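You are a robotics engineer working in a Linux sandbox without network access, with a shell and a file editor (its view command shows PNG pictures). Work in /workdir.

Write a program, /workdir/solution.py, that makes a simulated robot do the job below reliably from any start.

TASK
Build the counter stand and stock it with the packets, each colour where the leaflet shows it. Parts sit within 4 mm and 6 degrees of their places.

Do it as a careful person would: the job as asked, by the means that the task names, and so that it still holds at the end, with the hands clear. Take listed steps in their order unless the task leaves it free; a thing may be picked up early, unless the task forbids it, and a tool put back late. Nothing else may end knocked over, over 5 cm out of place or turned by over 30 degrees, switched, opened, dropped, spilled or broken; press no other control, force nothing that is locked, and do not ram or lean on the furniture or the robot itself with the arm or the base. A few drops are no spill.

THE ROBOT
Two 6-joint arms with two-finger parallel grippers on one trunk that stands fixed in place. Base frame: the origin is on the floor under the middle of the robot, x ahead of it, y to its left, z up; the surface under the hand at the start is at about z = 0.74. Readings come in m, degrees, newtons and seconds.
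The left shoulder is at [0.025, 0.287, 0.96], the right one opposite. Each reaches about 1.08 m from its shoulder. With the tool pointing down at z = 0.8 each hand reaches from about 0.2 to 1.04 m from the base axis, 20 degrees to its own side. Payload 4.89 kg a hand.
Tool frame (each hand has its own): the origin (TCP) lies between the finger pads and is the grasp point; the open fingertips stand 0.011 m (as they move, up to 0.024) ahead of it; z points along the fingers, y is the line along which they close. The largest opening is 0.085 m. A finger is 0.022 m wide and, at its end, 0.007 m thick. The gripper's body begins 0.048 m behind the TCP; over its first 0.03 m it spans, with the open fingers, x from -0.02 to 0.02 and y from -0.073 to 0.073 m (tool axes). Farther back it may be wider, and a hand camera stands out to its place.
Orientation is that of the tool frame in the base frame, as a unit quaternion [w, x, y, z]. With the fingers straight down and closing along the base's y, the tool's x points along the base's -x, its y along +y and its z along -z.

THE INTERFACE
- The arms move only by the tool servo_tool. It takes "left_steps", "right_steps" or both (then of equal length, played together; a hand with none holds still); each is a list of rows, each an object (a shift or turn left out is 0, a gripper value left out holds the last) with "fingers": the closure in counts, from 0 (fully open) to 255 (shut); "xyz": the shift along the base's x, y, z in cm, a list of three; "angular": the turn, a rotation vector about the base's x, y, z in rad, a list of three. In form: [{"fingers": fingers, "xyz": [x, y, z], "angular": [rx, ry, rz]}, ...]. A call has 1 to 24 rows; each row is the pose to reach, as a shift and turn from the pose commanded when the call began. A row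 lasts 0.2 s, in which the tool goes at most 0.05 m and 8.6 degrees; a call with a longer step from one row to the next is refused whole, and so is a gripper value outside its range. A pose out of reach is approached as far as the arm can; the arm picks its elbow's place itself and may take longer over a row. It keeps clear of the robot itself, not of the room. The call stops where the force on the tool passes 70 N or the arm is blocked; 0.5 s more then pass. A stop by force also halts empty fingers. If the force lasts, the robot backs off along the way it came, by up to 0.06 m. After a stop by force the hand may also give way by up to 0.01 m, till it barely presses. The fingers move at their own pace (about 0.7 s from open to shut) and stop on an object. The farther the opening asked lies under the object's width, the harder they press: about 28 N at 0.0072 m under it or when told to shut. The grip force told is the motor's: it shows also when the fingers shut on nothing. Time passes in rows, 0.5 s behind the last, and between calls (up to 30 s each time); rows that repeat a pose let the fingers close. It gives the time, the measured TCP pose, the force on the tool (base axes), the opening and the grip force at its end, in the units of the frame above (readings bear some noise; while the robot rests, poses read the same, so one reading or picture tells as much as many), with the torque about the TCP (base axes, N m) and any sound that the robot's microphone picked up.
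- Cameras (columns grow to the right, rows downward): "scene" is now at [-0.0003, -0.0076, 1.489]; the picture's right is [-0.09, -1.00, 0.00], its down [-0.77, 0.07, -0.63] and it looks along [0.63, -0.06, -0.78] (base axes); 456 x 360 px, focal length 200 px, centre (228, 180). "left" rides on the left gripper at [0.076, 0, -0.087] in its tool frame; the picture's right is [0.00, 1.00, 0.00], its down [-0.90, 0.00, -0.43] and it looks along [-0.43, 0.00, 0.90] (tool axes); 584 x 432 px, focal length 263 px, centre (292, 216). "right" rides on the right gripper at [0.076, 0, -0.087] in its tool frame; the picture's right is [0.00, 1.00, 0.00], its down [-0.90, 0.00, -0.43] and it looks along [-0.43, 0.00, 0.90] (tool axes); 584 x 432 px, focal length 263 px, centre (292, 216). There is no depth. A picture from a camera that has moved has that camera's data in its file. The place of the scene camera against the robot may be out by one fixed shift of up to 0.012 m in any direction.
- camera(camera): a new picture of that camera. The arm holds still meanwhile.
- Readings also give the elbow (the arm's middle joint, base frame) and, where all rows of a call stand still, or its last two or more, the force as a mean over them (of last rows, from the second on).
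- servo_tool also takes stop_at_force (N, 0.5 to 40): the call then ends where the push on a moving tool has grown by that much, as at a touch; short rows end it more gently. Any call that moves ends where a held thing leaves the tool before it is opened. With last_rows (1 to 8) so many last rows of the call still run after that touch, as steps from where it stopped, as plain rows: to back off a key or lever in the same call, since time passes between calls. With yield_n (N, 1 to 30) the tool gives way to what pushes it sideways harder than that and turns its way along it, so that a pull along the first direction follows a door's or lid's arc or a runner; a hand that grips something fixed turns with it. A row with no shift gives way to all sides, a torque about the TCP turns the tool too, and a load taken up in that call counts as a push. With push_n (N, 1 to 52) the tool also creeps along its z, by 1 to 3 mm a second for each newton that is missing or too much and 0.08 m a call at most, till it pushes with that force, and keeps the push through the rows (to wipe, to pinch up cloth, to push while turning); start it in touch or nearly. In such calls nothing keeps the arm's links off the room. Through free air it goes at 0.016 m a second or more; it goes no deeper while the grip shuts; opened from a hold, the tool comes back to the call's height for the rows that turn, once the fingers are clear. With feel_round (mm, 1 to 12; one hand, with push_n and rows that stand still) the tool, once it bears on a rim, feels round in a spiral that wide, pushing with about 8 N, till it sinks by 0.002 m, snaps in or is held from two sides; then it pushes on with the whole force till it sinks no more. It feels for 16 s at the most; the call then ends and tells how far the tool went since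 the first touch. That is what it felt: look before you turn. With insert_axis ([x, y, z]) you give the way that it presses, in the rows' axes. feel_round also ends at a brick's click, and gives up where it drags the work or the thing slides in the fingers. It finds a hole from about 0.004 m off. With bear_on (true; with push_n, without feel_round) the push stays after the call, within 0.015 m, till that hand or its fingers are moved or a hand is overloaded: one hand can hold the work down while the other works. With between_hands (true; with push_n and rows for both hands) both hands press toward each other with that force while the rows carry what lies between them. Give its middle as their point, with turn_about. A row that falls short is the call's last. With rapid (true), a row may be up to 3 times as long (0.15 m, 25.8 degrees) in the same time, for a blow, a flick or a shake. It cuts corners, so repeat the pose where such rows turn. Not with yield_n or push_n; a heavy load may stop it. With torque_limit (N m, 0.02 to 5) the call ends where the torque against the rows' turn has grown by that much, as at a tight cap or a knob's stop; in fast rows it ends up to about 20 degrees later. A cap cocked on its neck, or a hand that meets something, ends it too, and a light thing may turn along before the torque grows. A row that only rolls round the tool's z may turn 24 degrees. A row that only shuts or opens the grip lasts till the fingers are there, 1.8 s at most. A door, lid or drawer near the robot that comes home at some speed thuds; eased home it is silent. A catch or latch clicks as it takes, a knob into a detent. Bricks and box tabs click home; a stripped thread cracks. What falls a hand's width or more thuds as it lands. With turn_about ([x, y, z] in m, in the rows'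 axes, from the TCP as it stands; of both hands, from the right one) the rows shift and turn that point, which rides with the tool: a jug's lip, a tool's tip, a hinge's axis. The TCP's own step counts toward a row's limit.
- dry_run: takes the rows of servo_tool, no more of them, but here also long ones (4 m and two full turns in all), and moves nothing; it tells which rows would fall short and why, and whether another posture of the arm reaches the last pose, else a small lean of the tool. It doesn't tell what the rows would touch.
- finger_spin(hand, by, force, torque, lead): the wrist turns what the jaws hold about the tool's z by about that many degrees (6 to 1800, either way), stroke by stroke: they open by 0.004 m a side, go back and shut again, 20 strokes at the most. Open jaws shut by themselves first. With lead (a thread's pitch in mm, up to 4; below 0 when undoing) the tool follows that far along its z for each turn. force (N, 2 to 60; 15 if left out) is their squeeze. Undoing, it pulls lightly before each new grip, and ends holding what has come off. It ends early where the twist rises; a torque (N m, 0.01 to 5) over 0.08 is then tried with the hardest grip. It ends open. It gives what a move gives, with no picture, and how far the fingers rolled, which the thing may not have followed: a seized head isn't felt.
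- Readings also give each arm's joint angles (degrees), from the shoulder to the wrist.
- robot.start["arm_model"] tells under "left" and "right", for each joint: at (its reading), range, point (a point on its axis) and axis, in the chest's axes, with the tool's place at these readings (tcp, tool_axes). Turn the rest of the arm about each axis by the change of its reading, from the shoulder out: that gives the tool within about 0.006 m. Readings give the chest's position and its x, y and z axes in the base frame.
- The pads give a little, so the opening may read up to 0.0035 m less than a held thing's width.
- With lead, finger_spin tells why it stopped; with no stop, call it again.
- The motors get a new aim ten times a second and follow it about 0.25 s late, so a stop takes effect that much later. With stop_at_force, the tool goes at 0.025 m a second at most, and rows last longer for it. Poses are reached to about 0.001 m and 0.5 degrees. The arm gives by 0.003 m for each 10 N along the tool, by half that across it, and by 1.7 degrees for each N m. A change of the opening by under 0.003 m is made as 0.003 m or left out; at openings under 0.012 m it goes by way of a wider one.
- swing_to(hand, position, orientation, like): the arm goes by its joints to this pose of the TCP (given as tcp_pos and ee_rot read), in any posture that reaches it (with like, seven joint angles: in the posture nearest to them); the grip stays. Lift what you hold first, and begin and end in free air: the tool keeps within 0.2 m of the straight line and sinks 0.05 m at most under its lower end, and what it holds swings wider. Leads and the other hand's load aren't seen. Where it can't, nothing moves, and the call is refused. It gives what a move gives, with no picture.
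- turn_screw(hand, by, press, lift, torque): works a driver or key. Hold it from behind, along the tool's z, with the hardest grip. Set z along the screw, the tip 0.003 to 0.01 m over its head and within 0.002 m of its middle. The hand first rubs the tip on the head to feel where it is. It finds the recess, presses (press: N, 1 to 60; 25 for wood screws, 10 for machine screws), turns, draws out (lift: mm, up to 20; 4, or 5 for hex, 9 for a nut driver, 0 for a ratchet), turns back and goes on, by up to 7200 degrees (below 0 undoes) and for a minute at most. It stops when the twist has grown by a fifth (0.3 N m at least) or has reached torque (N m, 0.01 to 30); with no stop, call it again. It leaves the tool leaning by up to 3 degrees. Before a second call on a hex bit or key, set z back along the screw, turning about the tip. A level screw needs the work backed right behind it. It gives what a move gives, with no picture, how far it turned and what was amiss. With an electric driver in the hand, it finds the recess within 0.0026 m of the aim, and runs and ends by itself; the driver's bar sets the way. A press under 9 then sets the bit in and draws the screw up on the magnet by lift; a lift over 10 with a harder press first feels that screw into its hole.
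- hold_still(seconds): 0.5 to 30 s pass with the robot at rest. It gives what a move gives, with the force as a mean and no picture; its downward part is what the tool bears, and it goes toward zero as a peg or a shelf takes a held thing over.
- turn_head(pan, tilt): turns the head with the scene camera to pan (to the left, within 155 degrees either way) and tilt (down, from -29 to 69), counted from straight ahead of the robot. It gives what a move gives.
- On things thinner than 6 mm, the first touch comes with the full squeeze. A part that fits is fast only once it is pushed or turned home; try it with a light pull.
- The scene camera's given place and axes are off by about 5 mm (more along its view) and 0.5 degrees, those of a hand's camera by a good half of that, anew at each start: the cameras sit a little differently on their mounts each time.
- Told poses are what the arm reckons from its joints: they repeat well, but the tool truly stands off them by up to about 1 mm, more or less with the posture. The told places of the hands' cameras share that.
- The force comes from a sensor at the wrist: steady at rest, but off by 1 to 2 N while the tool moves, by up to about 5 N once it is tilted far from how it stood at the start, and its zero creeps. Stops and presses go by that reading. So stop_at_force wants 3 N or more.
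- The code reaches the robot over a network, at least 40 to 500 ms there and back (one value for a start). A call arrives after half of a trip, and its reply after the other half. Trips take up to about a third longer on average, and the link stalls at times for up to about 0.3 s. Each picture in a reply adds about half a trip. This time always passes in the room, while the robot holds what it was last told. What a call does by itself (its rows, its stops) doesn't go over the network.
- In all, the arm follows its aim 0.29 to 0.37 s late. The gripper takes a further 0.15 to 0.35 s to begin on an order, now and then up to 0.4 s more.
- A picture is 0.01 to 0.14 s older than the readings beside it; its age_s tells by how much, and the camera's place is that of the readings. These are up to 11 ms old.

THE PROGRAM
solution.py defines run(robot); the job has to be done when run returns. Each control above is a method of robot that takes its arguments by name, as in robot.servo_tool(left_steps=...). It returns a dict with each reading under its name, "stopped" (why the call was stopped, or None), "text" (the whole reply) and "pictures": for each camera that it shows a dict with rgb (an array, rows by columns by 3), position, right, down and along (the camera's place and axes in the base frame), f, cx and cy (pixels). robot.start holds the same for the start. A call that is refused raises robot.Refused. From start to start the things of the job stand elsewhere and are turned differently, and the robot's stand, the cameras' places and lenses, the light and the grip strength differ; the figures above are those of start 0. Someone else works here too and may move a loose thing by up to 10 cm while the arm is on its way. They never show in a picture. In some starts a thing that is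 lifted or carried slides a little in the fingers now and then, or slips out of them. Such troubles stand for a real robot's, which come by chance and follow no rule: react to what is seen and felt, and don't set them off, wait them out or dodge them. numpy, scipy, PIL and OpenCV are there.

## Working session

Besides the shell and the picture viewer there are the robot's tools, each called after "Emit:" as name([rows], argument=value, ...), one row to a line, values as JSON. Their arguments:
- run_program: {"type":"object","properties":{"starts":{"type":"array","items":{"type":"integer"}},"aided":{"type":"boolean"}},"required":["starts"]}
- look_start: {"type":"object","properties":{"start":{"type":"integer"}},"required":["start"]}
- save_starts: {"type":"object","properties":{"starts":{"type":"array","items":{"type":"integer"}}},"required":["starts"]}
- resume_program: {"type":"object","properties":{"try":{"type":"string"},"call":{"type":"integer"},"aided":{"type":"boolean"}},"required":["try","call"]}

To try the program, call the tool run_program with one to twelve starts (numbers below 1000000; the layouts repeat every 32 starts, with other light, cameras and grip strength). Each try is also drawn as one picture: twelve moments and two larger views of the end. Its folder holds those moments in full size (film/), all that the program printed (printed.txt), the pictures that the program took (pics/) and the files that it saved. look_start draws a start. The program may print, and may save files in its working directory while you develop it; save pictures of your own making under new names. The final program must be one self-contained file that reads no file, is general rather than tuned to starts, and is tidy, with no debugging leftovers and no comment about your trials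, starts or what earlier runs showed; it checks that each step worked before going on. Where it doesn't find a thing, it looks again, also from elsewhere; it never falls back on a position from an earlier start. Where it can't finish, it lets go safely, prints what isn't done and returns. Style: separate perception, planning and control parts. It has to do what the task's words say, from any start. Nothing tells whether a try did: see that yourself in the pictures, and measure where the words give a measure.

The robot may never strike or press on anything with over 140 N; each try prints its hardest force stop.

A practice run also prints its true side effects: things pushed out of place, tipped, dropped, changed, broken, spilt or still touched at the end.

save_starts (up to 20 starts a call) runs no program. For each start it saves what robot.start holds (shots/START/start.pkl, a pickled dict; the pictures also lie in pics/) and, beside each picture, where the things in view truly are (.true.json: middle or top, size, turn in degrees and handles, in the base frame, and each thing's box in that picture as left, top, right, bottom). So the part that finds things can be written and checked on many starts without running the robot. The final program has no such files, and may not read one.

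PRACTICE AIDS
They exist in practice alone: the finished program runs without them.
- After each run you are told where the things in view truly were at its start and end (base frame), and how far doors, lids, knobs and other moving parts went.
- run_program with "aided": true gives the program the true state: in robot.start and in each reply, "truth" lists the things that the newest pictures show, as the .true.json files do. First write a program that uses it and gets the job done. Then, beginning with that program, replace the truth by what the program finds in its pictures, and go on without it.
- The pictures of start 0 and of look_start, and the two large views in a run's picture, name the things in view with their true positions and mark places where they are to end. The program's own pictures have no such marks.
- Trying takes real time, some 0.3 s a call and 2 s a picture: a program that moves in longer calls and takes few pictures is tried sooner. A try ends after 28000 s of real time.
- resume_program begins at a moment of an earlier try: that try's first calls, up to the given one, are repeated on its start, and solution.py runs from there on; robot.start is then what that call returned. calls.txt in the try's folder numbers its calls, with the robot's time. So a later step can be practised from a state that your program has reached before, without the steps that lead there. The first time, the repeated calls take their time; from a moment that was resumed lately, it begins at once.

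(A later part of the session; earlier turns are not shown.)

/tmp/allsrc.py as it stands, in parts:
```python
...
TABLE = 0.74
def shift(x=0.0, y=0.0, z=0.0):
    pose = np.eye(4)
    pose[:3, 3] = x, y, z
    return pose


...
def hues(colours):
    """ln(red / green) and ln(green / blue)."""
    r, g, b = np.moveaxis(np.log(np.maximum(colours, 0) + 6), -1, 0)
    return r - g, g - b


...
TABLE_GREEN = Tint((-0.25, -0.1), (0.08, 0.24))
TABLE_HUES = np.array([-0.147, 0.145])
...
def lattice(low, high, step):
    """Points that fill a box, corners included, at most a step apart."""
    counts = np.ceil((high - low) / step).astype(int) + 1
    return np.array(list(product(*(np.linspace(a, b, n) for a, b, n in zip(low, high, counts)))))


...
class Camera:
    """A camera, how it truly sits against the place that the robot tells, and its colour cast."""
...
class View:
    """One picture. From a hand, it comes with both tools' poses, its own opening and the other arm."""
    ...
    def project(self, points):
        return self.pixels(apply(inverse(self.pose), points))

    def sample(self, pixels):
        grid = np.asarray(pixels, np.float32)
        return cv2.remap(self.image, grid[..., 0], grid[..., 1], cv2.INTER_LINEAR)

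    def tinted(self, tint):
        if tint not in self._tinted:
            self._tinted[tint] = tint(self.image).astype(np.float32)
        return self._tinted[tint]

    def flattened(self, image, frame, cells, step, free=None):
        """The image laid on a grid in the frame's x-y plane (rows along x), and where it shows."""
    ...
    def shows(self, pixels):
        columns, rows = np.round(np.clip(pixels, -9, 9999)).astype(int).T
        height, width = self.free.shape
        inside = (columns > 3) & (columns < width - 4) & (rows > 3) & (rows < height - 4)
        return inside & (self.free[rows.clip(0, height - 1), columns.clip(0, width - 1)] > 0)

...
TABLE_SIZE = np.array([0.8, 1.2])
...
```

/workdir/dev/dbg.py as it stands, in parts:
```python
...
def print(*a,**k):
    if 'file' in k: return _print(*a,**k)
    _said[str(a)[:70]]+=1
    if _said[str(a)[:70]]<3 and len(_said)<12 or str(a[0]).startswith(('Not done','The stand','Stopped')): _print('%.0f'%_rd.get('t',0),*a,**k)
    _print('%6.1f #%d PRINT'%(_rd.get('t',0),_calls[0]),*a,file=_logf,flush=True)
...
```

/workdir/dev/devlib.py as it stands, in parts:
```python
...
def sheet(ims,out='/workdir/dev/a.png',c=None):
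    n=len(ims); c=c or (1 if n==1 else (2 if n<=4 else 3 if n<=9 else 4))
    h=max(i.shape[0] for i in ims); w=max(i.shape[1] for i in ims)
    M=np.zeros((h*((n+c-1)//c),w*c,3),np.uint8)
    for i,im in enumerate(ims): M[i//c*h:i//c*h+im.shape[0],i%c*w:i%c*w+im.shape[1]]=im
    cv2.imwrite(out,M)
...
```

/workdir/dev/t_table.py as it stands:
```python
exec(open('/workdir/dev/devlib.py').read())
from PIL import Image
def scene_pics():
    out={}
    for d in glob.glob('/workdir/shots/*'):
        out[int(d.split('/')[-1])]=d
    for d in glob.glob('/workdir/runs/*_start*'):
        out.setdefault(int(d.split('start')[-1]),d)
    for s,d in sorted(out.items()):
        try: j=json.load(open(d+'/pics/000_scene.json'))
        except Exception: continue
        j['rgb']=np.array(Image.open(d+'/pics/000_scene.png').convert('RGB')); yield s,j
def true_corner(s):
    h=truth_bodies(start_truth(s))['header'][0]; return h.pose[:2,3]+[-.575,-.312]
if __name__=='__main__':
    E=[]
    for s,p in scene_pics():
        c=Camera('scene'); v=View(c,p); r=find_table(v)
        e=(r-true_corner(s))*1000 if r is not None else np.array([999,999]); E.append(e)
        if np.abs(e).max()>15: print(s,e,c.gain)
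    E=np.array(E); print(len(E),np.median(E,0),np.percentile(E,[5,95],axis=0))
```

```bash
cd /workdir/dev; cat p5_kin.py p6_plan.py; cat dbg.py e_drop.py e_post.py; cat mk.sh
```

```text
# =====================================================================================
# Planning, first part: what the arms reach.
# =====================================================================================

@dataclass
class Posture:
    """How much farther the arm could stretch, the wrist's angles, its joints from the elbow out, and their axis."""
    slack: np.ndarray
    roll: np.ndarray
    bend: np.ndarray
    joints: tuple
    across: np.ndarray


class Arm:
    """The elbow-up posture of one arm, in closed form, for a tool pose or a whole array of them."""

    def __init__(self, model, chest):
        points, axes = np.array(model["point"]), np.array(model["axis"])
        across = axes[1]
        self.shoulder = np.array(chest) + points[0]
        self.offset = (points[6] - points[0]) @ across
        self.upper, self.fore = (np.linalg.norm(np.cross(points[j] - points[i], across))
                                 for i, j in ((1, 3), (3, 4)))
        self.wrist = abs((points[6] - points[5]) @ axes[5])
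        self.hand = abs((np.array(model["tcp"]) - points[5]) @ axes[6])

    def posture(self, tools):
        closing, along = tools[..., :3, 1], tools[..., :3, 2]
        centre = tools[..., :3, 3] - self.hand * along
        x, y = np.moveaxis((centre - self.shoulder)[..., :2], -1, 0)
        heading = np.arctan2(y, x) - np.arcsin(self.offset / np.maximum(np.hypot(x, y), abs(self.offset)))
        across = np.stack([-np.sin(heading), np.cos(heading), 0 * heading], -1)
        knuckle = centre - self.wrist * unit(np.cross(along, across))
        forearm_end = knuckle - self.offset * across
        span = forearm_end - self.shoulder
        length = np.linalg.norm(span, axis=-1, keepdims=True)
        part = np.clip((length ** 2 + self.upper ** 2 - self.fore ** 2) / (2 * length), 0, self.upper)
        elbow = (self.shoulder + part * unit(span)
                 + np.sqrt(self.upper ** 2 - part ** 2) * unit(np.cross(span, across)))
        roll = np.degrees(np.arctan2(dot(np.cross(across, closing), along), dot(across, closing)))
        return Posture(self.upper + self.fore - length[..., 0], roll, np.degrees(np.arcsin(dot(along, across))),
                       (elbow, forearm_end, knuckle, centre), across)

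    def strain(self, tools, slack=0.012):
        """How awkward the poses are; infinite where they are out of reach."""
        posture = self.posture(tools)
        roll, out = np.abs(posture.roll), np.linalg.norm((posture.joints[3] - self.shoulder)[..., :2], axis=-1)
        crossing = -np.sign(self.shoulder[1]) * tools[..., 1, 3]
        reached = (posture.slack > slack) & (posture.slack < 0.645) & (out > 0.26)
        excess = np.maximum([0.07 - posture.slack, posture.slack - 0.58, crossing - 0.25, (roll - 100) / 1500], 0)
        return np.where(reached & (roll < 168) & (np.abs(posture.bend) < 62), 600 * excess.sum(0), np.inf)

    def reaches(self, tools, slack=0.012):
        return bool(np.isfinite(self.strain(np.asarray(tools), slack)).all())

    def line(self, start, end, shares):
        """Poses along a straight way, turning the way round that the wrist allows."""
        spin = Rotation.from_matrix(end[:3, :3] @ start[:3, :3].T).as_rotvec()

        def along(steps):
            poses = twist(np.outer(steps, np.r_[0, 0, 0, spin])) @ start
            poses[:, :3, 3] = start[:3, 3] + np.outer(steps, end[:3, 3] - start[:3, 3])
            return poses

        if np.linalg.norm(spin) > 0.2 and np.abs(np.diff(self.posture(along(np.linspace(0, 1, 9))).roll)).max() > 180:
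            spin = spin - 2 * np.pi * unit(spin)
        return along(shares(np.linalg.norm(end[:3, 3] - start[:3, 3]), np.degrees(np.linalg.norm(spin))))

    def spheres(self, tool, opening):
        """Rows of x, y, z and radius that fill the gripper and the arm, down to half the upper arm."""
        posture = self.posture(tool)
        (elbow, end, knuckle, centre), inward = posture.joints, self.offset * posture.across
        links = [(*(elbow + share * (end - elbow)), 0.052) for share in (0.2, 0.4, 0.6, 0.8)]
        links += [(*point, 0.06) for point in (end, (end + knuckle) / 2, knuckle, (knuckle + centre) / 2, centre)]
        links += [(*(elbow + share * inward), 0.07) for share in (0, 0.65, 1.3)]
        links += [(*(elbow + inward + share * (self.shoulder - elbow)), 0.06) for share in (0.2, 0.4)]
        gripper = gripper_spheres(opening)
        return np.concatenate([np.c_[apply(tool, gripper[:, :3]), gripper[:, 3]], links])


# =====================================================================================
# Planning, second part: free space, routes, viewpoints and grips.
# =====================================================================================

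class Space:
    """Boxes and spheres to keep clear of."""

    def __init__(self, bodies, tools=None, spheres=()):
        self.bodies, self.tools = list(bodies), tools
        self.spheres = np.reshape(spheres, (-1, 4))
        frames = [inverse(body.pose_with(tools) @ shift(*corners.mean(0)))
                  for body in bodies for corners in body.shape.blocks]
        self.turns = np.array([frame[:3, :3] for frame in frames]).reshape(-1, 3).T
        self.shifts = np.array([frame[:3, 3] for frame in frames])
        self.halves = np.concatenate([np.diff(body.shape.blocks, axis=1)[:, 0] / 2 for body in bodies])

    def clearance(self, spheres):
        """The least gap that the spheres leave; to the other arm, 15 mm of it don't count."""
        local = (spheres[:, :3] @ self.turns).reshape(len(spheres), -1, 3) + self.shifts
        beyond = np.abs(local) - self.halves
        distances = np.linalg.norm(np.maximum(beyond, 0), axis=2) + np.minimum(beyond.max(2), 0)
        between = cdist(spheres[:, :3], self.spheres[:, :3]) - self.spheres[:, 3] - 0.015
        return float((np.c_[distances, between] - spheres[:, 3:]).min())

    def room_for(self, points):
        return self.clearance(np.c_[points, np.zeros(len(points))])

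    def in_sight(self, points, eye):
        """The share of the points that nothing hides from the eye."""
        rays = unit(eye - points)
        offsets = self.spheres[None, :, :3] - points[:, None, :]
        ahead = np.clip((offsets * rays[:, None, :]).sum(2), 0, np.linalg.norm(eye - points, axis=1)[:, None])
        behind_arm = np.linalg.norm(offsets - ahead[..., None] * rays[:, None, :], axis=2) < self.spheres[:, 3]
        return 1 - (behind_arm.any(1) | hidden(points, eye, self.bodies, self.tools)).mean()


@dataclass
class Mover:
    """An arm, with the opening of its gripper and the body that it holds."""
    arm: Arm
    opening: float
    load: Body = None

    def spheres(self, tool):
        """The room that it takes up, with some more under the load, which may slide in the fingers."""
        spheres = self.arm.spheres(tool, self.opening)
        if self.load is None:
            return spheres
        skin = apply(tool @ self.load.pose, self.load.shape.skin)
        return np.concatenate([spheres, np.pad(np.r_[skin, skin - 0.015 * UP], ((0, 0), (0, 1)))])

    def passes(self, space, poses, margin):
        """Whether the straight ways between the poses are within reach and clear by the margin.

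        Only right over their ends may they come as close to things as the ends do.
        """
        def shares(distance, angle):
            count = int(max(distance / 0.02, angle / 8)) + 1
            return np.arange(1, count + 1) / count

        def clear(tool):
            eased = [room + 0.3 * (np.linalg.norm((tool - end)[:2, 3]) + 0.002 * gap(tool, end)[1]) for end, room in ends]
            return space.clearance(self.spheres(tool)) > min(margin, *eased)

        ends = [(end, space.clearance(self.spheres(end)) - 0.002) for end in (poses[0], poses[-1])]
        tools = [tool for start, end in zip(poses, poses[1:]) for tool in self.arm.line(start, end, shares)]
        return self.arm.reaches(tools, 0.006) and all(map(clear, tools[len(tools) // 2::3] + tools))

    def route(self, space, start, goal):
        """Poses that lead to the goal by the lowest clear way, or None."""
        def raised(tool, height, back):
            toward = unit((self.arm.shoulder - tool[:3, 3]) * [1, 1, 0])
            return moved(tool, *(back * toward + max(height - tool[2, 3], 0) * UP))

        heights = np.arange(min(start[2, 3], goal[2, 3]) + 0.025, 1.17, 0.025)
        options = sorted(product(heights, (0, 0.06, 0.14), (0, 0.06, 0.14)), key=sum)
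        for margin in (0.018, 0.006):
            if self.passes(space, [start, goal], margin):
                return [goal]
            for height, first, second in options:
                poses = [start, raised(start, height, first), raised(goal, height, second), goal]
                if self.arm.reaches(poses[1:], 0.006) and self.passes(space, poses, margin):
                    return [pose for before, pose in zip(poses, poses[1:]) if max(gap(before, pose)) > 1e-4]
        return None


def sighting(target, distance, heading, slant):
    """The tool pose whose camera sees the target, clear of the fingers, along a ray slanted off the vertical."""
    tool = turn("z", heading) @ turn("y", 17 - slant) @ DOWN
    ray = (turn("z", heading) @ turn("y", -slant))[:3, :3] @ -UP
    tool[:3, 3] = np.asarray(target) - distance * ray - tool[:3, :3] @ MOUNT[:3, 3]
    return tool


def viewpoints(mover, space, points, distance, heading, slant, period=360):
    """Clear tool poses from which the points are seen, those most like the wished one first."""
    target, options = points.mean(0), []
    for turned, slanted, scale in product(range(-165, 181, 15), (0, -10, 10, -20, 20, -30), (1, 1.25, 0.8)):
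        cost = abs(wrap(turned - heading, period)) + 1.5 * abs(slanted) + 60 * abs(scale - 1) + 0.05 * abs(turned)
        options.append((cost, turned, slant + slanted, distance * scale))
    put_off = []
    for _, turned, slanted, away in sorted(options)[:260]:
        tool = sighting(target, away, turned, slanted)
        if slanted < 70 and mover.arm.reaches(tool) and space.clearance(mover.spheres(tool)) > 0.02:
            if space.in_sight(points, (tool @ MOUNT)[:3, 3]) > 0.7:
                yield tool
            else:
                put_off.append(tool)
    yield from put_off


@dataclass(eq=False)
class Grasp:
    """The tool's pose in a thing's frame, the thing's width there and the opening to come and go with."""
    tool: np.ndarray
    width: float
    opening: float
    cost: float


def pinch(point, heading, tilt, width, opening, cost, beyond=19):
    """A grasp from above, tilted about the closing axis, with the fingertips so far beyond a point (mm)."""
    tool = shift(*np.array(point) * MM) @ turn("z", heading) @ turn("y", -tilt) @ DOWN
    tool = tool @ shift(z=beyond * MM - tip_of(width * MM))
    return Grasp(tool, width * MM, opening * MM, cost + abs(tilt) * (1.0 if tilt > 0 else 1.5))


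def edge_pinch(point, lying, heading, tilt, width, opening, cost):
    """A grasp from above of a thing that lies turned so, with the fingertips' lowest corner at a point (mm)."""
    grasp = pinch((0, 0, 0), heading, tilt, width, opening, cost + 100, beyond=0)
    grasp.tool = shift(*np.array(point) * MM) @ lying.T @ grasp.tool @ shift(x=-0.011 * np.sign(tilt))
    return grasp


SLANTS = (0, 20, -20, -35, -45, -55)
GRASPS = {
    SIDE: [pinch((x, 0, z), heading, tilt, 6, 28, abs(x - 15) + 1.5 * (z - 62))
           for x, z, heading, tilt in product((15, 30), (62, 68, 74), (0, 180), (0, 12, 24, 36, 45, -15, -30))]
    + [edge_pinch((x, -up * (3 - low), z), turn("x", 90 * up), heading + turned, tilt, width, opening, cost + 9 * low)
       for (x, z, turned, width, opening, cost), up, heading, tilt, low in product(
           ((39, 59, 90, 74, 85, 0), (39, 88, 90, 20, 40, 40), (-14, 23, 0, 46, 66, 0), (-63, 28.5, 0, 35, 55, 30),
            (63, 46, 0, 70, 85, 30)), (1, -1), (0, 180), SLANTS, (1.0, 2.2))],
    SHELF: [pinch((0, y, 21.5 + 0.15 * abs(tilt)), heading, tilt, 74, 85, abs(y))
            for y, heading, tilt in product((0, -25, 25), (90, -90), (0, 15, -15))]
    + [pinch((0, y, 26 + 0.18 * abs(tilt)), heading, tilt, 4, 26, 40)
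       for y, heading, tilt in product((-35, 35), (0, 180), (0, 15, 25, -15))],
    POST: [pinch((0, 0, z), heading, tilt, 12, 32, z - 100)
           for z, heading, tilt in product((100, 110), range(0, 360, 30), (0, 15, 30, 42, 54))]
    + [edge_pinch((0, -4.5, z), turn("x", 90), heading, tilt, 12, opening, abs(z - 75) + 36 - opening)
       for z, heading, tilt, opening in product((60, 80, 100), (90, -90), SLANTS, (36, 22))],
    HEADER: [pinch((0, y, 43), heading, tilt, 14, 36, 0.7 * abs(y))
             for y, heading, tilt in product((0, -30, 30, -55, 55), (90, -90), (0, 15, 30, 42, -15, -30, -42))]
    + [edge_pinch((-5.5 * up, y, 30), turn("y", -90 * up), heading, tilt, 60, 80, abs(y))
       for y, up, heading, tilt in product((0, -30, 30), (1, -1), (90, -90), SLANTS)],
}
PACKET_GRASPS = [pinch(apply(turn("z", heading), (x, 0, z + 0.1 * abs(tilt))), heading, tilt, width, width + room,
                       2 * abs(x) + 30 * (width - 58) + 10 * (z - 3.5) + 4 * (12 - room), beyond=0)
                 for (heading, width), tilt, x, z, room in product(((0, 58), (180, 58), (90, 60), (-90, 60)),
                                                                   (0, 12, 25, -12), (0, 9, -9), (3.5, 5.5), (12, 6))]
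GRASPS |= dict.fromkeys(PACKETS, PACKET_GRASPS)


def touches(body):
    """Grasps in which the shut fingertips only touch the top of the body."""
    top = apply(inverse(body.pose), (*body.centre[:2], apply(body.pose, body.shape.skin)[:, 2].max()))
    return [edge_pinch(top / MM, moved(body.pose, *-body.pose[:3, 3]), heading, tilt, 0, 0, 0)
            for heading, tilt in product(range(0, 360, 45), (0, 15, -15, 30))]


def slides(body, space):
    """Poses to which the body can be drawn along without running into anything, the nearest first."""
    skin = apply(body.lying, body.shape.skin)
    skin = skin[skin[:, 2] > np.percentile(skin[:, 2], 25)]
    least = min(space.room_for(skin), 0.002) - 0.001
    steps = [distance * turn("z", heading)[:3, 0] for distance in (0.02, 0.04, 0.07) for heading in range(0, 360, 45)]
    return [moved(body.lying, *step) for step in steps
            if all(space.room_for(skin + step * k / 8) > least for k in range(1, 9))]


@dataclass
class Move:
    """How one arm takes a body and in which of the offered poses it leaves it."""
    arm: Arm
    body: Body
    grasp: Grasp
    seat: np.ndarray


def way_out(tools):
    """The shift by which open fingers rise by a unit along their pads."""
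    closing = tools[..., :3, 1]
    return (UP - closing * closing[..., 2:]) / np.maximum(1 - closing[..., 2:] ** 2, 0.1)


def backed_off(tools, rise):
    result = np.array(tools)
    result[..., :3, 3] += rise * way_out(tools)
    return result


def headroom(skin, tool, opening):
    """How far the open fingers must rise to stand clear above these points."""
    spheres = gripper_spheres(opening)
    lowest = (apply(tool, spheres[:, :3])[:, 2] - spheres[:, 3]).min()
    return max(skin[:, 2].max() + 0.02 - lowest, 0.02)


def moves(arms, body, grasps, seats, space, margin, failed):
    """The ways of bringing the body to one of the seats that are within reach and clear by the margin, best first.

    The space holds everything but the body itself. Ways like those that have failed with it are put off.
    """
    poses = np.array([body.lying, *seats])
    tools = poses[:, None] @ np.array([grasp.tool for grasp in grasps]).reshape(-1, 4, 4)
    awkward = np.array([arm.strain(tools) + 0.2 * arm.strain(backed_off(tools, 0.06)) for arm in arms])
    awkward[:, (tools[..., 2, 2] > -0.3) | (np.abs(tools[..., 2, 1]) > 0.7)] = np.inf
    turned = np.arccos(np.clip(((tools[:1] * tools[1:])[..., :3, :3].sum((2, 3)) - 1) / 2, -1, 1))
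    costs = awkward[:, :1] + awkward[:, 1:] + 0.1 * np.degrees(turned) + [grasp.cost for grasp in grasps]
    for move in (move for move in failed if move.body is body):
        costs[arms.index(move.arm)] += [25 + 45 * (gap(move.grasp.tool, grasp.tool)[1] < 10) for grasp in grasps]

    @cache
    def room(a, p, g):
        arm, tool, grasp = arms[a], tools[p, g], grasps[g]
        rise = headroom(apply(poses[p], body.shape.skin), tool, grasp.opening)
        stages = [(0, grasp.width)] + [(share * rise, grasp.opening) for share in (0, 0.3, 0.6, 1)]
        if not arm.reaches(backed_off(tool, rise)):
            return -np.inf
        return min(space.clearance(arm.spheres(backed_off(tool, height), opening)) for height, opening in stages)

    for a, s, g in np.argwhere(np.isfinite(costs))[np.argsort(costs[np.isfinite(costs)], kind="stable")]:
        if room(a, 0, g) > margin and room(a, s + 1, g) > margin:
            yield Move(arms[a], body, grasps[g], seats[s])


# ---- development hooks
import pickle as _pk, time as _time, traceback as _tb
np.set_printoptions(precision=2,suppress=True,linewidth=200)
_n=[0]; _calls=[0]; _logf=open('log.txt','w'); _rd={}
def log(*a): print('%6.1f #%d'%(_rd.get('t',0),_calls[0]),*a,file=_logf,flush=True)
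def mmdeg(T):
    v=untwist(T); return np.r_[v[:3]*1000,np.degrees(v[3:])]
def xyzy(T): return '(%.1f %.1f %.1f yaw %.1f lean %.1f)'%(*(T[:3,3]*1000),yaw_of(T if T[2,2]>-0.01 else T@DOWN),lean_of(T if T[2,2]>-0.01 else T@DOWN))
class _Robot:
    def __init__(s,r):
        s.r=r; s.start=dict(r.start); s.last=None; s.Refused=r.Refused
        if 'arm_model' not in s.start: s.start['arm_model']=_AM
    def __getattr__(s,k):
        f=getattr(s.r,k)
        def g(**kw):
            _calls[0]+=1; s.last=f(**kw)
            if 't' in s.last: _rd['t']=s.last['t']
            return s.last
        return g
_ci=Crew.__init__
def _ci2(self,robot,scene): _ci(self,_Robot(robot),scene)
Crew.__init__=_ci2
def _bodies(scene):
    L=scene.bodies()
    names={id(b):k.name for k,b in scene.mounted.items()}
    return [dict(shape=[k for k,v in globals().items() if v is b.shape and k.isupper()] or [b.shape.blocks],pose=b.pose,parent=b.parent is not None,holder=b.holder,place=names.get(id(b)),colour=b.shape.name) for b in L]
_look=Crew.look
def _look2(self,hand):
    v=_look(self,hand); r=self.robot.last; o=self.other(hand)
    p=dict(r['pictures'][hand.name])
    _pk.dump(dict(p=p,name=hand.name,tools=self.tools,opening=hand.opening,other=o.arm.spheres(o.pose,o.opening),error=hand.camera.error,truth=r.get('truth'),t=_rd.get('t'),bodies=_bodies(self.scene),corner=self.scene.corner),open('v%03d_%s.pkl'%(_n[0],hand.name),'wb'))
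    v.number=_n[0]; v.truth=r.get('truth'); log('   view',_n[0],hand.name); _n[0]+=1
    return v
Crew.look=_look2
_play=Hand.play
def _play2(h,poses,fingers=None,**o):
    try: return _play(h,poses,fingers,**o)
    finally:
        extra=[l for l in h.readings['text'].split('\n') if not l.startswith(('t:','left_','right_','chest','head','left joints','right joints','truth'))]
        d=(h.pose[:3,3]-poses[-1][:3,3])*1000
        log(' ',h.name[0].upper(),len(poses),'f',fingers,o or '',xyzy(h.pose),'d',d,'F',np.array(h.readings[h.name+'_force']),*(['M',h.readings[h.name+'_ft_torque']] if o else []),'w %.1f'%(h.opening*1000),'g',h.readings[h.name+'_finger_force'],*extra)
Hand.play=_play2
_fit=fit; _quiet=[0]
def fit(fr,views,*a,**k):
    before={b:b.pose for b in fr}; t=_time.process_time(); _fit(fr,views,*a,**k)
    if _quiet[0]: return
    log('   fit',[getattr(v,'number','?') for v in views],'%.1fs'%(_time.process_time()-t),*[(c.name,mmdeg(c.error)) for c in k.get('cameras',())])
    for b in [b for b in fr if len(fr)<4 or b.holder or b.parent is None or b.matched<.6 and b.seen>20 or max(abs(mmdeg(inverse(before[b])@b.pose)))>.7 or b is list(fr)[-1]]: log('      ',b.shape.name,b.holder or '',xyzy(b.pose),'by',mmdeg(inverse(before[b])@b.pose),'seen',b.seen,'m %.2f'%b.matched)
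_fp=find_parts
def find_parts(shape,G,play,views,*a,**k):
    _quiet[0]+=1; t=_time.process_time()
    try: F=_fp(shape,G,play,views,*a,**k)
    finally: _quiet[0]-=1
    log('   find',shape.name,[getattr(v,'number','?') for v in views],'%.1fs'%(_time.process_time()-t),[(xyzy(b.pose),round(b.matched,2)) for b in F],'guesses',[round(float(g[0]),2) for g in G]); return F
_fw=fit_widely
def fit_widely(b,play,views,*a,**k):
    _quiet[0]+=1; t=_time.process_time(); p=b.pose
    try: _fw(b,play,views,*a,**k)
    finally: _quiet[0]-=1
    log('   wide',[getattr(v,'number','?') for v in views],'%.1fs'%(_time.process_time()-t),b.shape.name,b.holder or '',xyzy(b.pose),'by',mmdeg(inverse(p)@b.pose),'seen',b.seen,'m %.2f'%b.matched)
def _trace(cls,*names):
    for n in names:
        def w(f,n):
            def g(*a,**k):
                log(n.upper(),*[getattr(x,'name',None) or getattr(getattr(x,'shape',None),'name','') for x in a[1:]])
                try: return f(*a,**k)
                except Exception as e: log('  !!',n,repr(e)); raise
            return g
        setattr(cls,n,w(getattr(cls,n),n))
for _c in ('Survey','Builder','Stocker'):
    if _c in globals(): _trace(globals()[_c],*[n for n,f in vars(globals()[_c]).items() if callable(f) and not isinstance(f,staticmethod) and n[0]!='_' and n not in ('seats','ways','tool_for','watch','next_place','way_home','slides','stopover','adopt','unload','approach','furnish','look_out','plan','squeeze','measure','lower','let_go','confirm','choose','in_the_way','clear_away','locate','examine_part','examine_packet')])
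_trace(Crew,'park','withdraw')
_print=print; _said=Counter()
def print(*a,**k):
    if 'file' in k: return _print(*a,**k)
    _said[str(a)[:70]]+=1
    if _said[str(a)[:70]]<3 and len(_said)<12 or str(a[0]).startswith(('Not done','The stand','Stopped')): _print('%.0f'%_rd.get('t',0),*a,**k)
    _print('%6.1f #%d PRINT'%(_rd.get('t',0),_calls[0]),*a,file=_logf,flush=True)
_fpk=find_packets
def find_packets(shape,views,*a,**k):
    F=_fpk(shape,views,*a,**k); log('   find',shape.name,[getattr(v,'number','?') for v in views],[xyzy(b.pose) for b in F[:5]]); return F
_fy=film_yaw
def film_yaw(b,vs):
    y=_fy(b,vs); log('   film yaw',y); return y
_AM={'left': {'at': [14.87, 7.41, 0.0, 99.16, 106.62, 89.96, 14.88], 'range': [[-170.0, 170.0], [-95.0, 112.0], [0.0, 0.0], [2.0, 164.0], [-66.0, 273.0], [-170.0, 170.0], [-175.0, 175.0]], 'point': [[0.06, 0.42, 0.0], [0.0246, 0.2866, 0.0], [0.0246, 0.2866, 0.0], [0.1112, 0.3992, 0.4215], [0.4743, 0.3027, 0.3097], [0.4417, 0.18, 0.3097], [0.5385, 0.1542, 0.2098]], 'axis': [[0.0, 0.0, -1.0], [0.2566, 0.9665, 0.0], [0.0, 0.0, 0.0], [0.2566, 0.9665, 0.0], [-0.2566, -0.9665, 0.0], [0.9665, -0.2566, 0.001], [-0.0008, 0.0009, 1.0]], 'slides': [False, False, False, False, False, False, False], 'tcp': [0.5386, 0.1541, 0.0677], 'tool_axes': [[-1.0, -0.0001, -0.0008], [-0.0001, 1.0, -0.0009], [0.0008, -0.0009, -1.0]]}, 'right': {'at': [-13.54, 0.81, 0.0, 98.01, 98.82, 89.99, -13.55], 'range': [[-170.0, 170.0], [-95.0, 112.0], [0.0, 0.0], [2.0, 164.0], [-66.0, 273.0], [-170.0, 170.0], [-175.0, 175.0]], 'point': [[0.06, -0.42, 0.0], [0.0923, -0.2858, 0.0], [0.0923, -0.2858, 0.0], [0.0675, -0.4146, 0.425], [0.4441, -0.5053, 0.3648], [0.4738, -0.3818, 0.3648], [0.571, -0.4052, 0.2648]], 'axis': [[0.0, 0.0, 1.0], [0.2341, 0.9722, 0.0], [0.0, 0.0, 0.0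], [0.2341, 0.9722, 0.0], [-0.2341, -0.9722, 0.0], [-0.9722, 0.2341, 0.0], [0.0, 0.0002, -1.0]], 'slides': [False, False, False, False, False, False, False], 'tcp': [0.571, -0.4051, 0.1228], 'tool_axes': [[-1.0, -0.0002, 0.0], [-0.0002, 1.0, 0.0002], [0.0, 0.0002, -1.0]]}}
_cs=Survey.check_stand
def _cs2(self):
    _cs(self); log('   STAND',*['%s %d/%.2f %s;'%(p.name,b.seen,b.matched,mmdeg(inverse(p.seat_like(b.pose))@b.pose).round(1).tolist()) for p,b in self.scene.mounted.items()])
Survey.check_stand=_cs2

import random as _random
_D=dict(armed=False,rng=None,todo=None)
_PARTS,_PACKS=2,2
_lu=Builder.line_up
def _lu2(self,target,depth):
    if _D['rng'] is None:
        r=_D['rng']=_random.Random(str(self.crew.robot.start['left_tcp_pos'])+str(self.crew.robot.start['pictures']['scene']['rgb'].sum()))
        _D['todo']=set(r.sample(range(7),_PARTS))|set(r.sample(range(7,16),_PACKS))
    k=len(self.scene.mounted)
    if k in _D['todo']: _D['todo'].discard(k); _D['armed']=self.hand
    try: return _lu(self,target,depth)
    finally: _D['armed']=False
Builder.line_up=_lu2
def _servo(s,**kw):
    h=_D['armed']; key=h and h.name+'_steps'
    _calls[0]+=1
    if h and key in kw and len(kw[key])>7:
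        _D['armed']=False; rows=kw[key]; k=_D['rng'].randrange(0,len(rows)-2)
        rows=[dict(r,**({'fingers':counts_for(h.opening+.02)} if i>=k else {})) for i,r in enumerate(rows[:k+4])]
        s.r.servo_tool(**{key:rows}); _calls[0]+=1
        s.last=s.r.servo_tool(**{key:[{'fingers':255 if h.load.shape not in PACKETS else 99}]}); s.last['stopped']='dropped on purpose'
        log('DROP',h.load.shape.name)
    else: s.last=s.r.servo_tool(**kw)
    _rd['t']=s.last['t']
    return s.last
_Robot.servo_tool=_servo

import random as _random
_P=dict(done=False); _fill=Builder.fill
def _fill2(self,place):
    if place is SHELVES[0] and not _P['done']:
        _P['done']=True
        r=_random.Random(str(self.crew.robot.start['pictures']['scene']['rgb'].sum()))
        body=self.choose(POSTS[1]); self.locate(body); self.take(self.plan(body,POSTS[1]))
        for _ in range(30):
            s=r.choice((-1,1))
            pose=self.scene.base.pose@shift(r.uniform(.01,.085),s*.065,.03)@turn('z',r.uniform(-20,20))@turn('x',14*s)@turn('z',yaw_of(inverse(self.scene.base.pose)@self.move.seat))
            if self.crew.try_travel(self.hand,self.tool_for(pose)): break
        log('DROP post'); self.hand.give_up(); self.hand.set_opening(.06); self.crew.robot.hold_still(seconds=1.5); self.crew.withdraw(self.hand); body.lost=True
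        spot=np.r_[body.centre[:2],TABLE+.04]
        self.crew.inspect(spot[None], 0.34, [(70, 35), (0, 35), (-70, 35), (0, 0)])
    return _fill(self,place)
Builder.fill=_fill2
def _enough(self): raise Setback('enough')
Survey.read_leaflet=_enough
#!/bin/bash
# mk.sh [experiment]: builds solution.py, with the hooks and an experiment if given
cd /workdir/dev
if [ -n "$1" ]; then cat p[0-9]_*.py dbg.py "$@" > ../solution.py; else cat p[0-9]_*.py > ../solution.py; fi
python3 -c "import ast;ast.parse(open('/workdir/solution.py').read())"
```

```bash
cd /workdir/dev; cat > /tmp/t.py <<'E'
exec(open('/workdir/dev/t_table.py').read().split("if __name__")[0])
ims=[]
for s,p in scene_pics():
    if s in (0,18,28,60,104,5):
        c=Camera('scene'); v=View(c,p)
        im=np.clip(v.image,0,255).astype(np.uint8)[:,:,::-1].copy()
        cn=true_corner(s); P=np.array([[*(cn+o),TABLE] for o in ((0,0),(.8,0),(.8,1.2),(0,1.2))])
        cv2.polylines(im,[v.project(P).round().astype(np.int32)],True,(0,0,255),1)
        cv2.putText(im,str(s),(3,14),0,.5,(0,255,255))
        ims.append(im); 
sheet(ims,c=3)
E
python3 /tmp/t.py
```

```text
(no output)
```

View /workdir/dev/a.png

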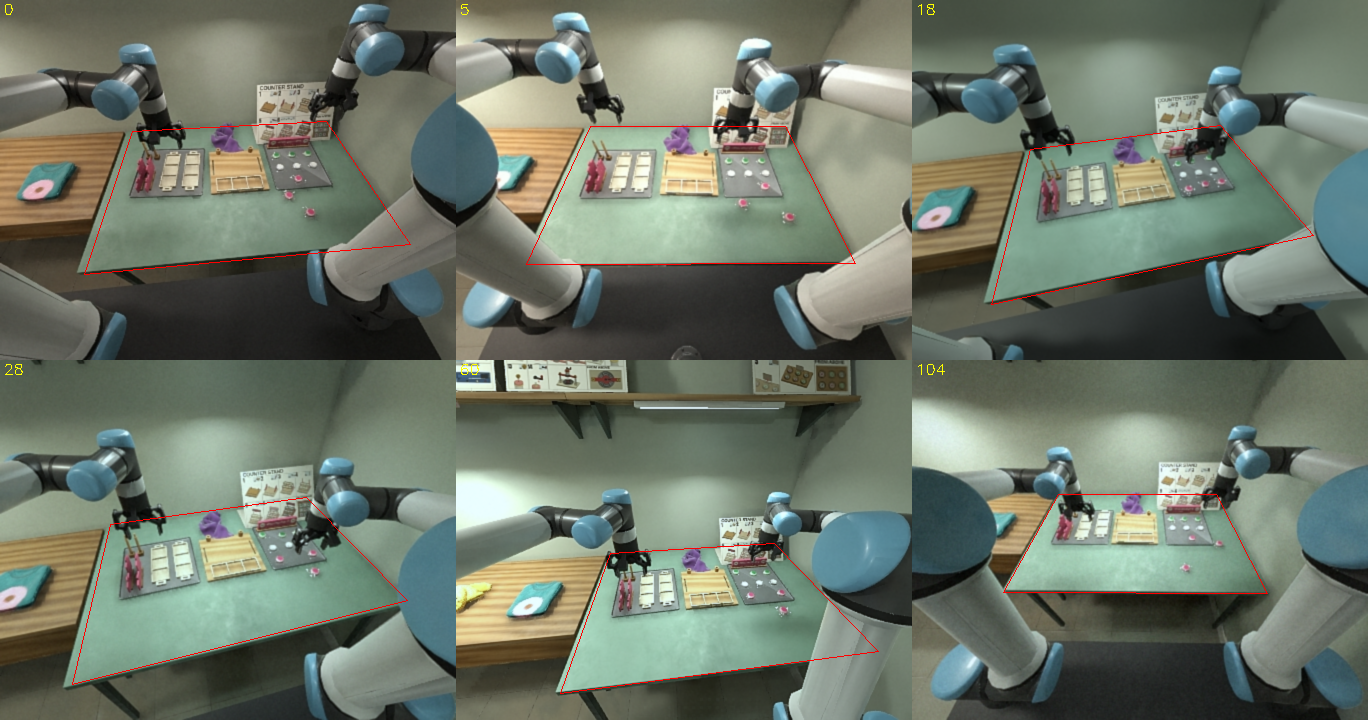

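```bash
cd /workdir/dev; cat > /tmp/t.py <<'E'
exec(open('/workdir/dev/t_table.py').read().split("if __name__")[0])
def ft(view,band=6):
    origin, step = np.array([0.0, -1.2]), 0.005
    share, shown = view.flattened(view.tinted(TABLE_GREEN), shift(*origin, TABLE), (280, 460), step)
    inside = np.pad(np.zeros((TABLE_SIZE / step).round().astype(int) - 2 * band, np.float32), band, constant_values=1)
    outline = np.pad(inside, band, constant_values=-1)
    scores = cv2.matchTemplate(share * shown, outline, cv2.TM_CCORR) / inside.sum()
    i=np.array(np.unravel_index(scores.argmax(), scores.shape))
    s2=scores.copy(); s2[max(i[0]-10,0):i[0]+11,max(i[1]-10,0):i[1]+11]=-1
    return origin + step * (band + i), scores.max(), s2.max()
for band in (6,10,16):
  E=[]
  for s,p in scene_pics():
    c=Camera('scene'); v=View(c,p); r,a,b=ft(v,band)
    e=(r-true_corner(s))*1000; E.append([*e,a,b,a-b])
    if np.abs(e).max()>25 or a-b<.05: print(s,e,round(a,2),round(b,2),c.gain)
  E=np.array(E); print(band,len(E),np.percentile(E,[0,5,50,95,100],axis=0))
E
python3 /tmp/t.py
```

```text
0 [10. 32.] 0.48 0.35 [0.97 1.   1.02]
2 [10. 32.] 0.5 0.33 [0.98 1.   1.03]
9 [-15.  27.] 0.55 0.3 [0.99 1.   1.  ]
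11 [10. 42.] 0.47 0.36 [0.96 1.   0.99]
13 [ 5. 42.] 0.52 0.36 [1.02 1.   0.96]
15 [ 5. 47.] 0.56 0.41 [0.99 1.   1.  ]
16 [15. 32.] 0.48 0.38 [1.01 1.   1.01]
17 [-5. 37.] 0.48 0.43 [1.   1.   0.96]
18 [10. 47.] 0.15 0.13 [0.92 1.   1.03]
19 [-0. 37.] 0.54 0.38 [1.   1.   1.05]
23 [15. 37.] 0.44 0.32 [1.01 1.   0.95]
27 [15. 37.] 0.5 0.36 [0.97 1.   1.02]
28 [-165.   42.] 0.12 0.11 [0.93 1.   1.02]
30 [ 0. 42.] 0.47 0.33 [0.99 1.   1.05]
41 [-0. 37.] 0.47 0.31 [0.98 1.   0.99]
54 [22. 32.] 0.47 0.32 [0.97 1.   0.99]
60 [-10.  22.] 0.15 0.14 [0.92 1.   1.03]
64 [10. 27.] 0.51 0.39 [1.01 1.   0.98]
65 [-5. 32.] 0.61 0.36 [1.03 1.   0.93]
68 [ 5. 37.] 0.47 0.33 [0.99 1.   1.02]
73 [-5. 27.] 0.46 0.31 [0.98 1.   0.97]
75 [-0. 32.] 0.44 0.26 [0.9  1.   1.08]
78 [ 5. 27.] 0.52 0.36 [0.93 1.   1.02]
80 [-0. 37.] 0.5 0.41 [0.96 1.   1.03]
81 [ 5. 27.] 0.56 0.38 [1.01 1.   1.01]
85 [10. 27.] 0.57 0.4 [0.95 1.   1.02]
92 [-5. 27.] 0.52 0.32 [1.01 1.   0.98]
98 [ 0. 27.] 0.46 0.31 [0.97 1.   1.01]
101 [10. 27.] 0.49 0.31 [1.02 1.   0.99]
200 [ 0. 32.] 0.49 0.37 [0.98 1.   1.04]
203 [10. 37.] 0.57 0.36 [0.97 1.   1.01]
205 [ 5. 42.] 0.45 0.37 [0.95 1.   1.04]
206 [-0. 27.] 0.51 0.39 [1.02 1.   0.94]
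208 [15. 47.] 0.43 0.34 [1.   1.   0.97]
210 [10. 27.] 0.47 0.35 [0.99 1.   1.  ]
213 [10. 27.] 0.53 0.37 [1.03 1.   0.96]
214 [12. 27.] 0.5 0.31 [0.98 1.   1.03]
216 [10. 42.] 0.51 0.39 [0.99 1.   0.96]
218 [35. -5.] 0.47 0.43 [0.97 1.   1.05]
6 89 [[-165.    -13.      0.12    0.11    0.01]
 [ -10.      2.      0.43    0.27    0.06]
 [   0.     22.      0.51    0.34    0.17]
 [  15.     42.      0.59    0.41    0.26]
 [  35.     47.      0.64    0.43    0.29]]
0 [10. 32.] 0.56 0.37 [0.97 1.   1.02]
2 [10. 32.] 0.59 0.38 [0.98 1.   1.03]
8 [ 0. 27.] 0.57 0.43 [1.04 1.   0.98]
9 [-15.  27.] 0.62 0.33 [0.99 1.   1.  ]
11 [10. 42.] 0.53 0.37 [0.96 1.   0.99]
13 [ 5. 42.] 0.59 0.39 [1.02 1.   0.96]
15 [ 5. 42.] 0.64 0.45 [0.99 1.   1.  ]
16 [15. 32.] 0.54 0.4 [1.01 1.   1.01]
17 [-5. 27.] 0.54 0.41 [1.   1.   0.96]
18 [10. 67.] 0.09 0.09 [0.92 1.   1.03]
19 [-0. 37.] 0.62 0.41 [1.   1.   1.05]
23 [20. 32.] 0.53 0.37 [1.01 1.   0.95]
27 [15. 32.] 0.57 0.39 [0.97 1.   1.02]
28 [-170.   62.] 0.12 0.1 [0.93 1.   1.02]
30 [ 0. 42.] 0.53 0.35 [0.99 1.   1.05]
41 [-0. 37.] 0.55 0.35 [0.98 1.   0.99]
54 [22. 32.] 0.53 0.35 [0.97 1.   0.99]
60 [  5. 432.] 0.12 0.12 [0.92 1.   1.03]
65 [-5. 32.] 0.69 0.39 [1.03 1.   0.93]
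68 [ 5. 37.] 0.53 0.36 [0.99 1.   1.02]
73 [-5. 27.] 0.55 0.36 [0.98 1.   0.97]
75 [-0. 32.] 0.51 0.31 [0.9  1.   1.08]
76 [-0. 27.] 0.66 0.41 [0.96 1.   1.  ]
77 [ 5. 27.] 0.68 0.41 [1.   1.   0.97]
78 [ 5. 27.] 0.59 0.38 [0.93 1.   1.02]
80 [-0. 32.] 0.54 0.42 [0.96 1.   1.03]
81 [ 5. 27.] 0.64 0.42 [1.01 1.   1.01]
85 [10. 27.] 0.66 0.44 [0.95 1.   1.02]
92 [-5. 27.] 0.59 0.35 [1.01 1.   0.98]
98 [ 0. 27.] 0.53 0.34 [0.97 1.   1.01]
101 [10. 27.] 0.57 0.35 [1.02 1.   0.99]
200 [ 0. 27.] 0.6 0.42 [0.98 1.   1.04]
203 [10. 37.] 0.64 0.39 [0.97 1.   1.01]
205 [ 5. 37.] 0.51 0.41 [0.95 1.   1.04]
208 [15. 42.] 0.5 0.37 [1.   1.   0.97]
210 [10. 27.] 0.54 0.36 [0.99 1.   1.  ]
213 [10. 27.] 0.6 0.4 [1.03 1.   0.96]
214 [12. 27.] 0.56 0.34 [0.98 1.   1.03]
216 [10. 37.] 0.58 0.42 [0.99 1.   0.96]
218 [35. 25.] 0.54 0.4 [0.97 1.   1.05]
10 89 [[-170.     -8.      0.09    0.09    0.  ]
 [ -10.      4.      0.5     0.31    0.12]
 [   0.     22.      0.59    0.38    0.21]
 [  15.     42.      0.67    0.44    0.29]
 [  35.    432.      0.71    0.46    0.31]]
0 [10. 32.] 0.61 0.44 [0.97 1.   1.02]
1 [ 5. 27.] 0.7 0.49 [0.97 1.   1.02]
2 [10. 32.] 0.64 0.45 [0.98 1.   1.03]
8 [ 0. 27.] 0.65 0.49 [1.04 1.   0.98]
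9 [-15.  27.] 0.66 0.43 [0.99 1.   1.  ]
11 [10. 42.] 0.58 0.42 [0.96 1.   0.99]
13 [ 5. 42.] 0.65 0.48 [1.02 1.   0.96]
15 [ 5. 42.] 0.7 0.52 [0.99 1.   1.  ]
16 [15. 32.] 0.59 0.43 [1.01 1.   1.01]
17 [-5. 32.] 0.62 0.49 [1.   1.   0.96]
18 [10. 97.] 0.06 0.06 [0.92 1.   1.03]
19 [-0. 37.] 0.68 0.5 [1.   1.   1.05]
22 [12. 27.] 0.59 0.43 [1.   1.   0.98]
23 [20. 32.] 0.63 0.47 [1.01 1.   0.95]
27 [15. 32.] 0.64 0.48 [0.97 1.   1.02]
28 [-165.   92.] 0.1 0.08 [0.93 1.   1.02]
30 [ 0. 42.] 0.58 0.43 [0.99 1.   1.05]
41 [-0. 37.] 0.6 0.44 [0.98 1.   0.99]
54 [22. 32.] 0.59 0.44 [0.97 1.   0.99]
60 [  5. 412.] 0.1 0.09 [0.92 1.   1.03]
65 [-5. 32.] 0.73 0.5 [1.03 1.   0.93]
68 [ 5. 37.] 0.6 0.44 [0.99 1.   1.02]
73 [-5. 27.] 0.62 0.44 [0.98 1.   0.97]
75 [-0. 32.] 0.57 0.4 [0.9  1.   1.08]
76 [-0. 27.] 0.71 0.5 [0.96 1.   1.  ]
77 [ 5. 27.] 0.72 0.5 [1.   1.   0.97]
78 [ 5. 27.] 0.64 0.47 [0.93 1.   1.02]
80 [-0. 32.] 0.58 0.43 [0.96 1.   1.03]
81 [ 5. 27.] 0.7 0.5 [1.01 1.   1.01]
85 [10. 27.] 0.71 0.51 [0.95 1.   1.02]
92 [-5. 27.] 0.64 0.46 [1.01 1.   0.98]
98 [ 5. 27.] 0.58 0.43 [0.97 1.   1.01]
101 [10. 27.] 0.63 0.45 [1.02 1.   0.99]
200 [ 0. 27.] 0.67 0.49 [0.98 1.   1.04]
203 [10. 37.] 0.69 0.49 [0.97 1.   1.01]
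205 [ 5. 37.] 0.59 0.47 [0.95 1.   1.04]
208 [15. 42.] 0.55 0.4 [1.   1.   0.97]
210 [10. 32.] 0.57 0.41 [0.99 1.   1.  ]
213 [10. 27.] 0.64 0.49 [1.03 1.   0.96]
214 [12. 27.] 0.61 0.44 [0.98 1.   1.03]
216 [10. 42.] 0.65 0.51 [0.99 1.   0.96]
218 [35. 35.] 0.63 0.5 [0.97 1.   1.05]
16 89 [[-165.     -3.      0.06    0.06    0.  ]
 [ -10.      7.      0.56    0.4     0.13]
 [   5.     22.      0.64    0.46    0.18]
 [  15.     42.      0.72    0.51    0.22]
 [  35.    412.      0.74    0.56    0.24]]
```

Emit:
save_starts(starts=[300,301,302,303,304,305,306,307,308,309,310,311,312,313,314,315,316,317,318,319])

```text
shots/300: start.pkl, pics/000_scene.true.json, pics/000_right.true.json, pics/000_left.true.json
shots/301: start.pkl, pics/000_scene.true.json, pics/000_right.true.json, pics/000_left.true.json
shots/302: start.pkl, pics/000_scene.true.json, pics/000_right.true.json, pics/000_left.true.json
shots/303: start.pkl, pics/000_scene.true.json, pics/000_right.true.json, pics/000_left.true.json
shots/304: start.pkl, pics/000_scene.true.json, pics/000_right.true.json, pics/000_left.true.json
shots/305: start.pkl, pics/000_scene.true.json, pics/000_right.true.json, pics/000_left.true.json
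shots/306: start.pkl, pics/000_scene.true.json, pics/000_right.true.json, pics/000_left.true.json
shots/307: start.pkl, pics/000_scene.true.json, pics/000_right.true.json, pics/000_left.true.json
shots/308: start.pkl, pics/000_scene.true.json, pics/000_right.true.json, pics/000_left.true.json
shots/309: start.pkl, pics/000_scene.true.json, pics/000_right.true.json, pics/000_left.true.json
shots/310: start.pkl, pics/000_scene.true.json, pics/000_right.true.json, pics/000_left.true.json
shots/311: start.pkl, pics/000_scene.true.json, pics/000_right.true.json, pics/000_left.true.json
shots/312: start.pkl, pics/000_scene.true.json, pics/000_right.true.json, pics/000_left.true.json
shots/313: start.pkl, pics/000_scene.true.json, pics/000_right.true.json, pics/000_left.true.json
shots/314: start.pkl, pics/000_scene.true.json, pics/000_right.true.json, pics/000_left.true.json
shots/315: start.pkl, pics/000_scene.true.json, pics/000_right.true.json, pics/000_left.true.json
shots/316: start.pkl, pics/000_scene.true.json, pics/000_right.true.json, pics/000_left.true.json
shots/317: start.pkl, pics/000_scene.true.json, pics/000_right.true.json, pics/000_left.true.json
shots/318: start.pkl, pics/000_scene.true.json, pics/000_right.true.json, pics/000_left.true.json
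shots/319: start.pkl, pics/000_scene.true.json, pics/000_right.true.json, pics/000_left.true.json
```

```bash
cd /workdir/dev; cat > /tmp/t.py <<'E'
exec(open('/workdir/dev/t_table.py').read().split("if __name__")[0])
R=[]
for s,p in scene_pics():
    c=Camera('scene'); c.gain=np.ones(3,np.float32); v=View(c,p); cn=true_corner(s)
    def hu(x0,x1,y0,y1):
        P=lattice(np.array([cn[0]+x0,cn[1]+y0,TABLE]),np.array([cn[0]+x1,cn[1]+y1,TABLE]),.01); px=v.project(P); px=px[v.shows(px)]
        if not len(px): return [np.nan]*4
        col=v.sample(px[None])[0]; r,y=hues(col); return [np.median(r),np.median(y),np.median(y-r),np.median(col.max(1))]
    R.append([s,*hu(.05,.3,.3,1.1),*hu(.9,1.2,.4,1.0),*hu(.5,.9,-.4,-.05)])
R=np.array(R); print(np.nanpercentile(R[:,1:],[0,5,25,50,75,95,100],axis=0).round(3).tolist())
for r in R:
    if r[0] in (0,5,18,28,60,104,75,78): print(r)
# hand cameras: gain against the true table region
G=[]
for d in sorted(glob.glob('/workdir/runs/0[12]*_start*')):
    s=int(d.split('start')[-1]); fs=sorted(glob.glob(d+'/v00[01]_*.pkl'))
    for f in fs:
        q=pickle.load(open(f,'rb'))
        if 'corner' not in q: continue
        c=Camera(q['name']); v=View(c,q['p']); cn=true_corner(s)
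        P=lattice(np.array([cn[0]+.05,cn[1]+.05,TABLE]),np.array([cn[0]+.75,cn[1]+1.15,TABLE]),.01); px=v.project(P); px=px[v.shows(px)]
        r,y=hues(v.sample(px[None])[0]); k=(y-r>.15)
        G.append([np.median(r[k])-TABLE_HUES[0],np.median(y[k])-TABLE_HUES[1]])
        if np.abs(G[-1]).max()>.012: print(f,G[-1],c.gain)
print(len(G),np.percentile(G,[0,5,50,95,100],axis=0).round(3).tolist())
E
python3 /tmp/t.py
```

```text
[[-0.189, 0.047, 0.192, 133.103, -0.075, 0.042, 0.07, 122.304, -0.309, -0.076, 0.07, 98.796], [-0.18, 0.075, 0.231, 146.398, -0.058, 0.072, 0.105, 131.38, -0.216, -0.04, 0.113, 115.798], [-0.161, 0.105, 0.243, 158.017, -0.038, 0.106, 0.121, 144.132, -0.048, 0.089, 0.127, 130.677], [-0.136, 0.129, 0.264, 168.527, -0.014, 0.129, 0.142, 152.564, -0.021, 0.12, 0.15, 140.41], [-0.118, 0.152, 0.285, 182.686, 0.004, 0.152, 0.164, 166.267, 0.001, 0.147, 0.166, 155.009], [-0.092, 0.179, 0.307, 200.431, 0.031, 0.183, 0.187, 179.075, 0.035, 0.177, 0.196, 167.923], [-0.04, 0.213, 0.329, 235.741, 0.089, 0.212, 0.207, 210.75, 0.09, 0.198, 0.254, 198.204]]
[  0.    -0.12   0.15   0.27 147.82   0.     0.16   0.16 132.33   0.01   0.16   0.16 125.3 ]
[  5.    -0.13   0.12   0.25 198.14  -0.01   0.12   0.13 177.78  -0.01   0.12   0.13 158.38]
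[ 18.    -0.16   0.14   0.3  161.27  -0.04   0.14   0.18 145.43  -0.05   0.14   0.19 133.2 ]
[ 28.    -0.18   0.13   0.31 182.98  -0.06   0.13   0.19 165.85  -0.19  -0.03   0.18  98.8 ]
[ 60.    -0.16   0.14   0.3  192.38  -0.04   0.14   0.18 173.29  -0.07   0.1    0.2  155.56]
[ 75.    -0.04   0.21   0.25 147.36   0.09   0.21   0.12 146.16   0.09   0.2    0.13 135.15]
[ 78.    -0.07   0.16   0.24 163.31   0.05   0.16   0.11 152.     0.04   0.16   0.12 138.42]
[104.    -0.15   0.14   0.29 202.69  -0.03   0.14   0.18 174.3   -0.03   0.13   0.17 166.81]
/workdir/runs/014_start69/v000_left.pkl [np.float64(0.003945037841796867), np.float64(0.016202430725097666)] [0.97 1.   1.05]
/workdir/runs/018_start75/v000_left.pkl [np.float64(0.004674121856689445), np.float64(0.015813331604003916)] [0.99 1.   1.02]
/workdir/runs/020_start75/v000_left.pkl [np.float64(0.0046743602752685465), np.float64(0.015908102989196787)] [0.99 1.   1.02]
/workdir/runs/020_start75/v001_right.pkl [np.float64(0.005191967010498039), np.float64(0.012757759094238291)] [1.04 1.   1.01]
/workdir/runs/021_start100/v000_left.pkl [np.float64(0.0027577133178710855), np.float64(0.012702445983886729)] [0.99 1.   0.99]
/workdir/runs/021_start75/v000_left.pkl [np.float64(0.004674121856689445), np.float64(0.015813331604003916)] [0.99 1.   1.02]
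79 [[-0.003, -0.004], [-0.001, -0.002], [0.004, 0.005], [0.007, 0.013], [0.011, 0.016]]
```

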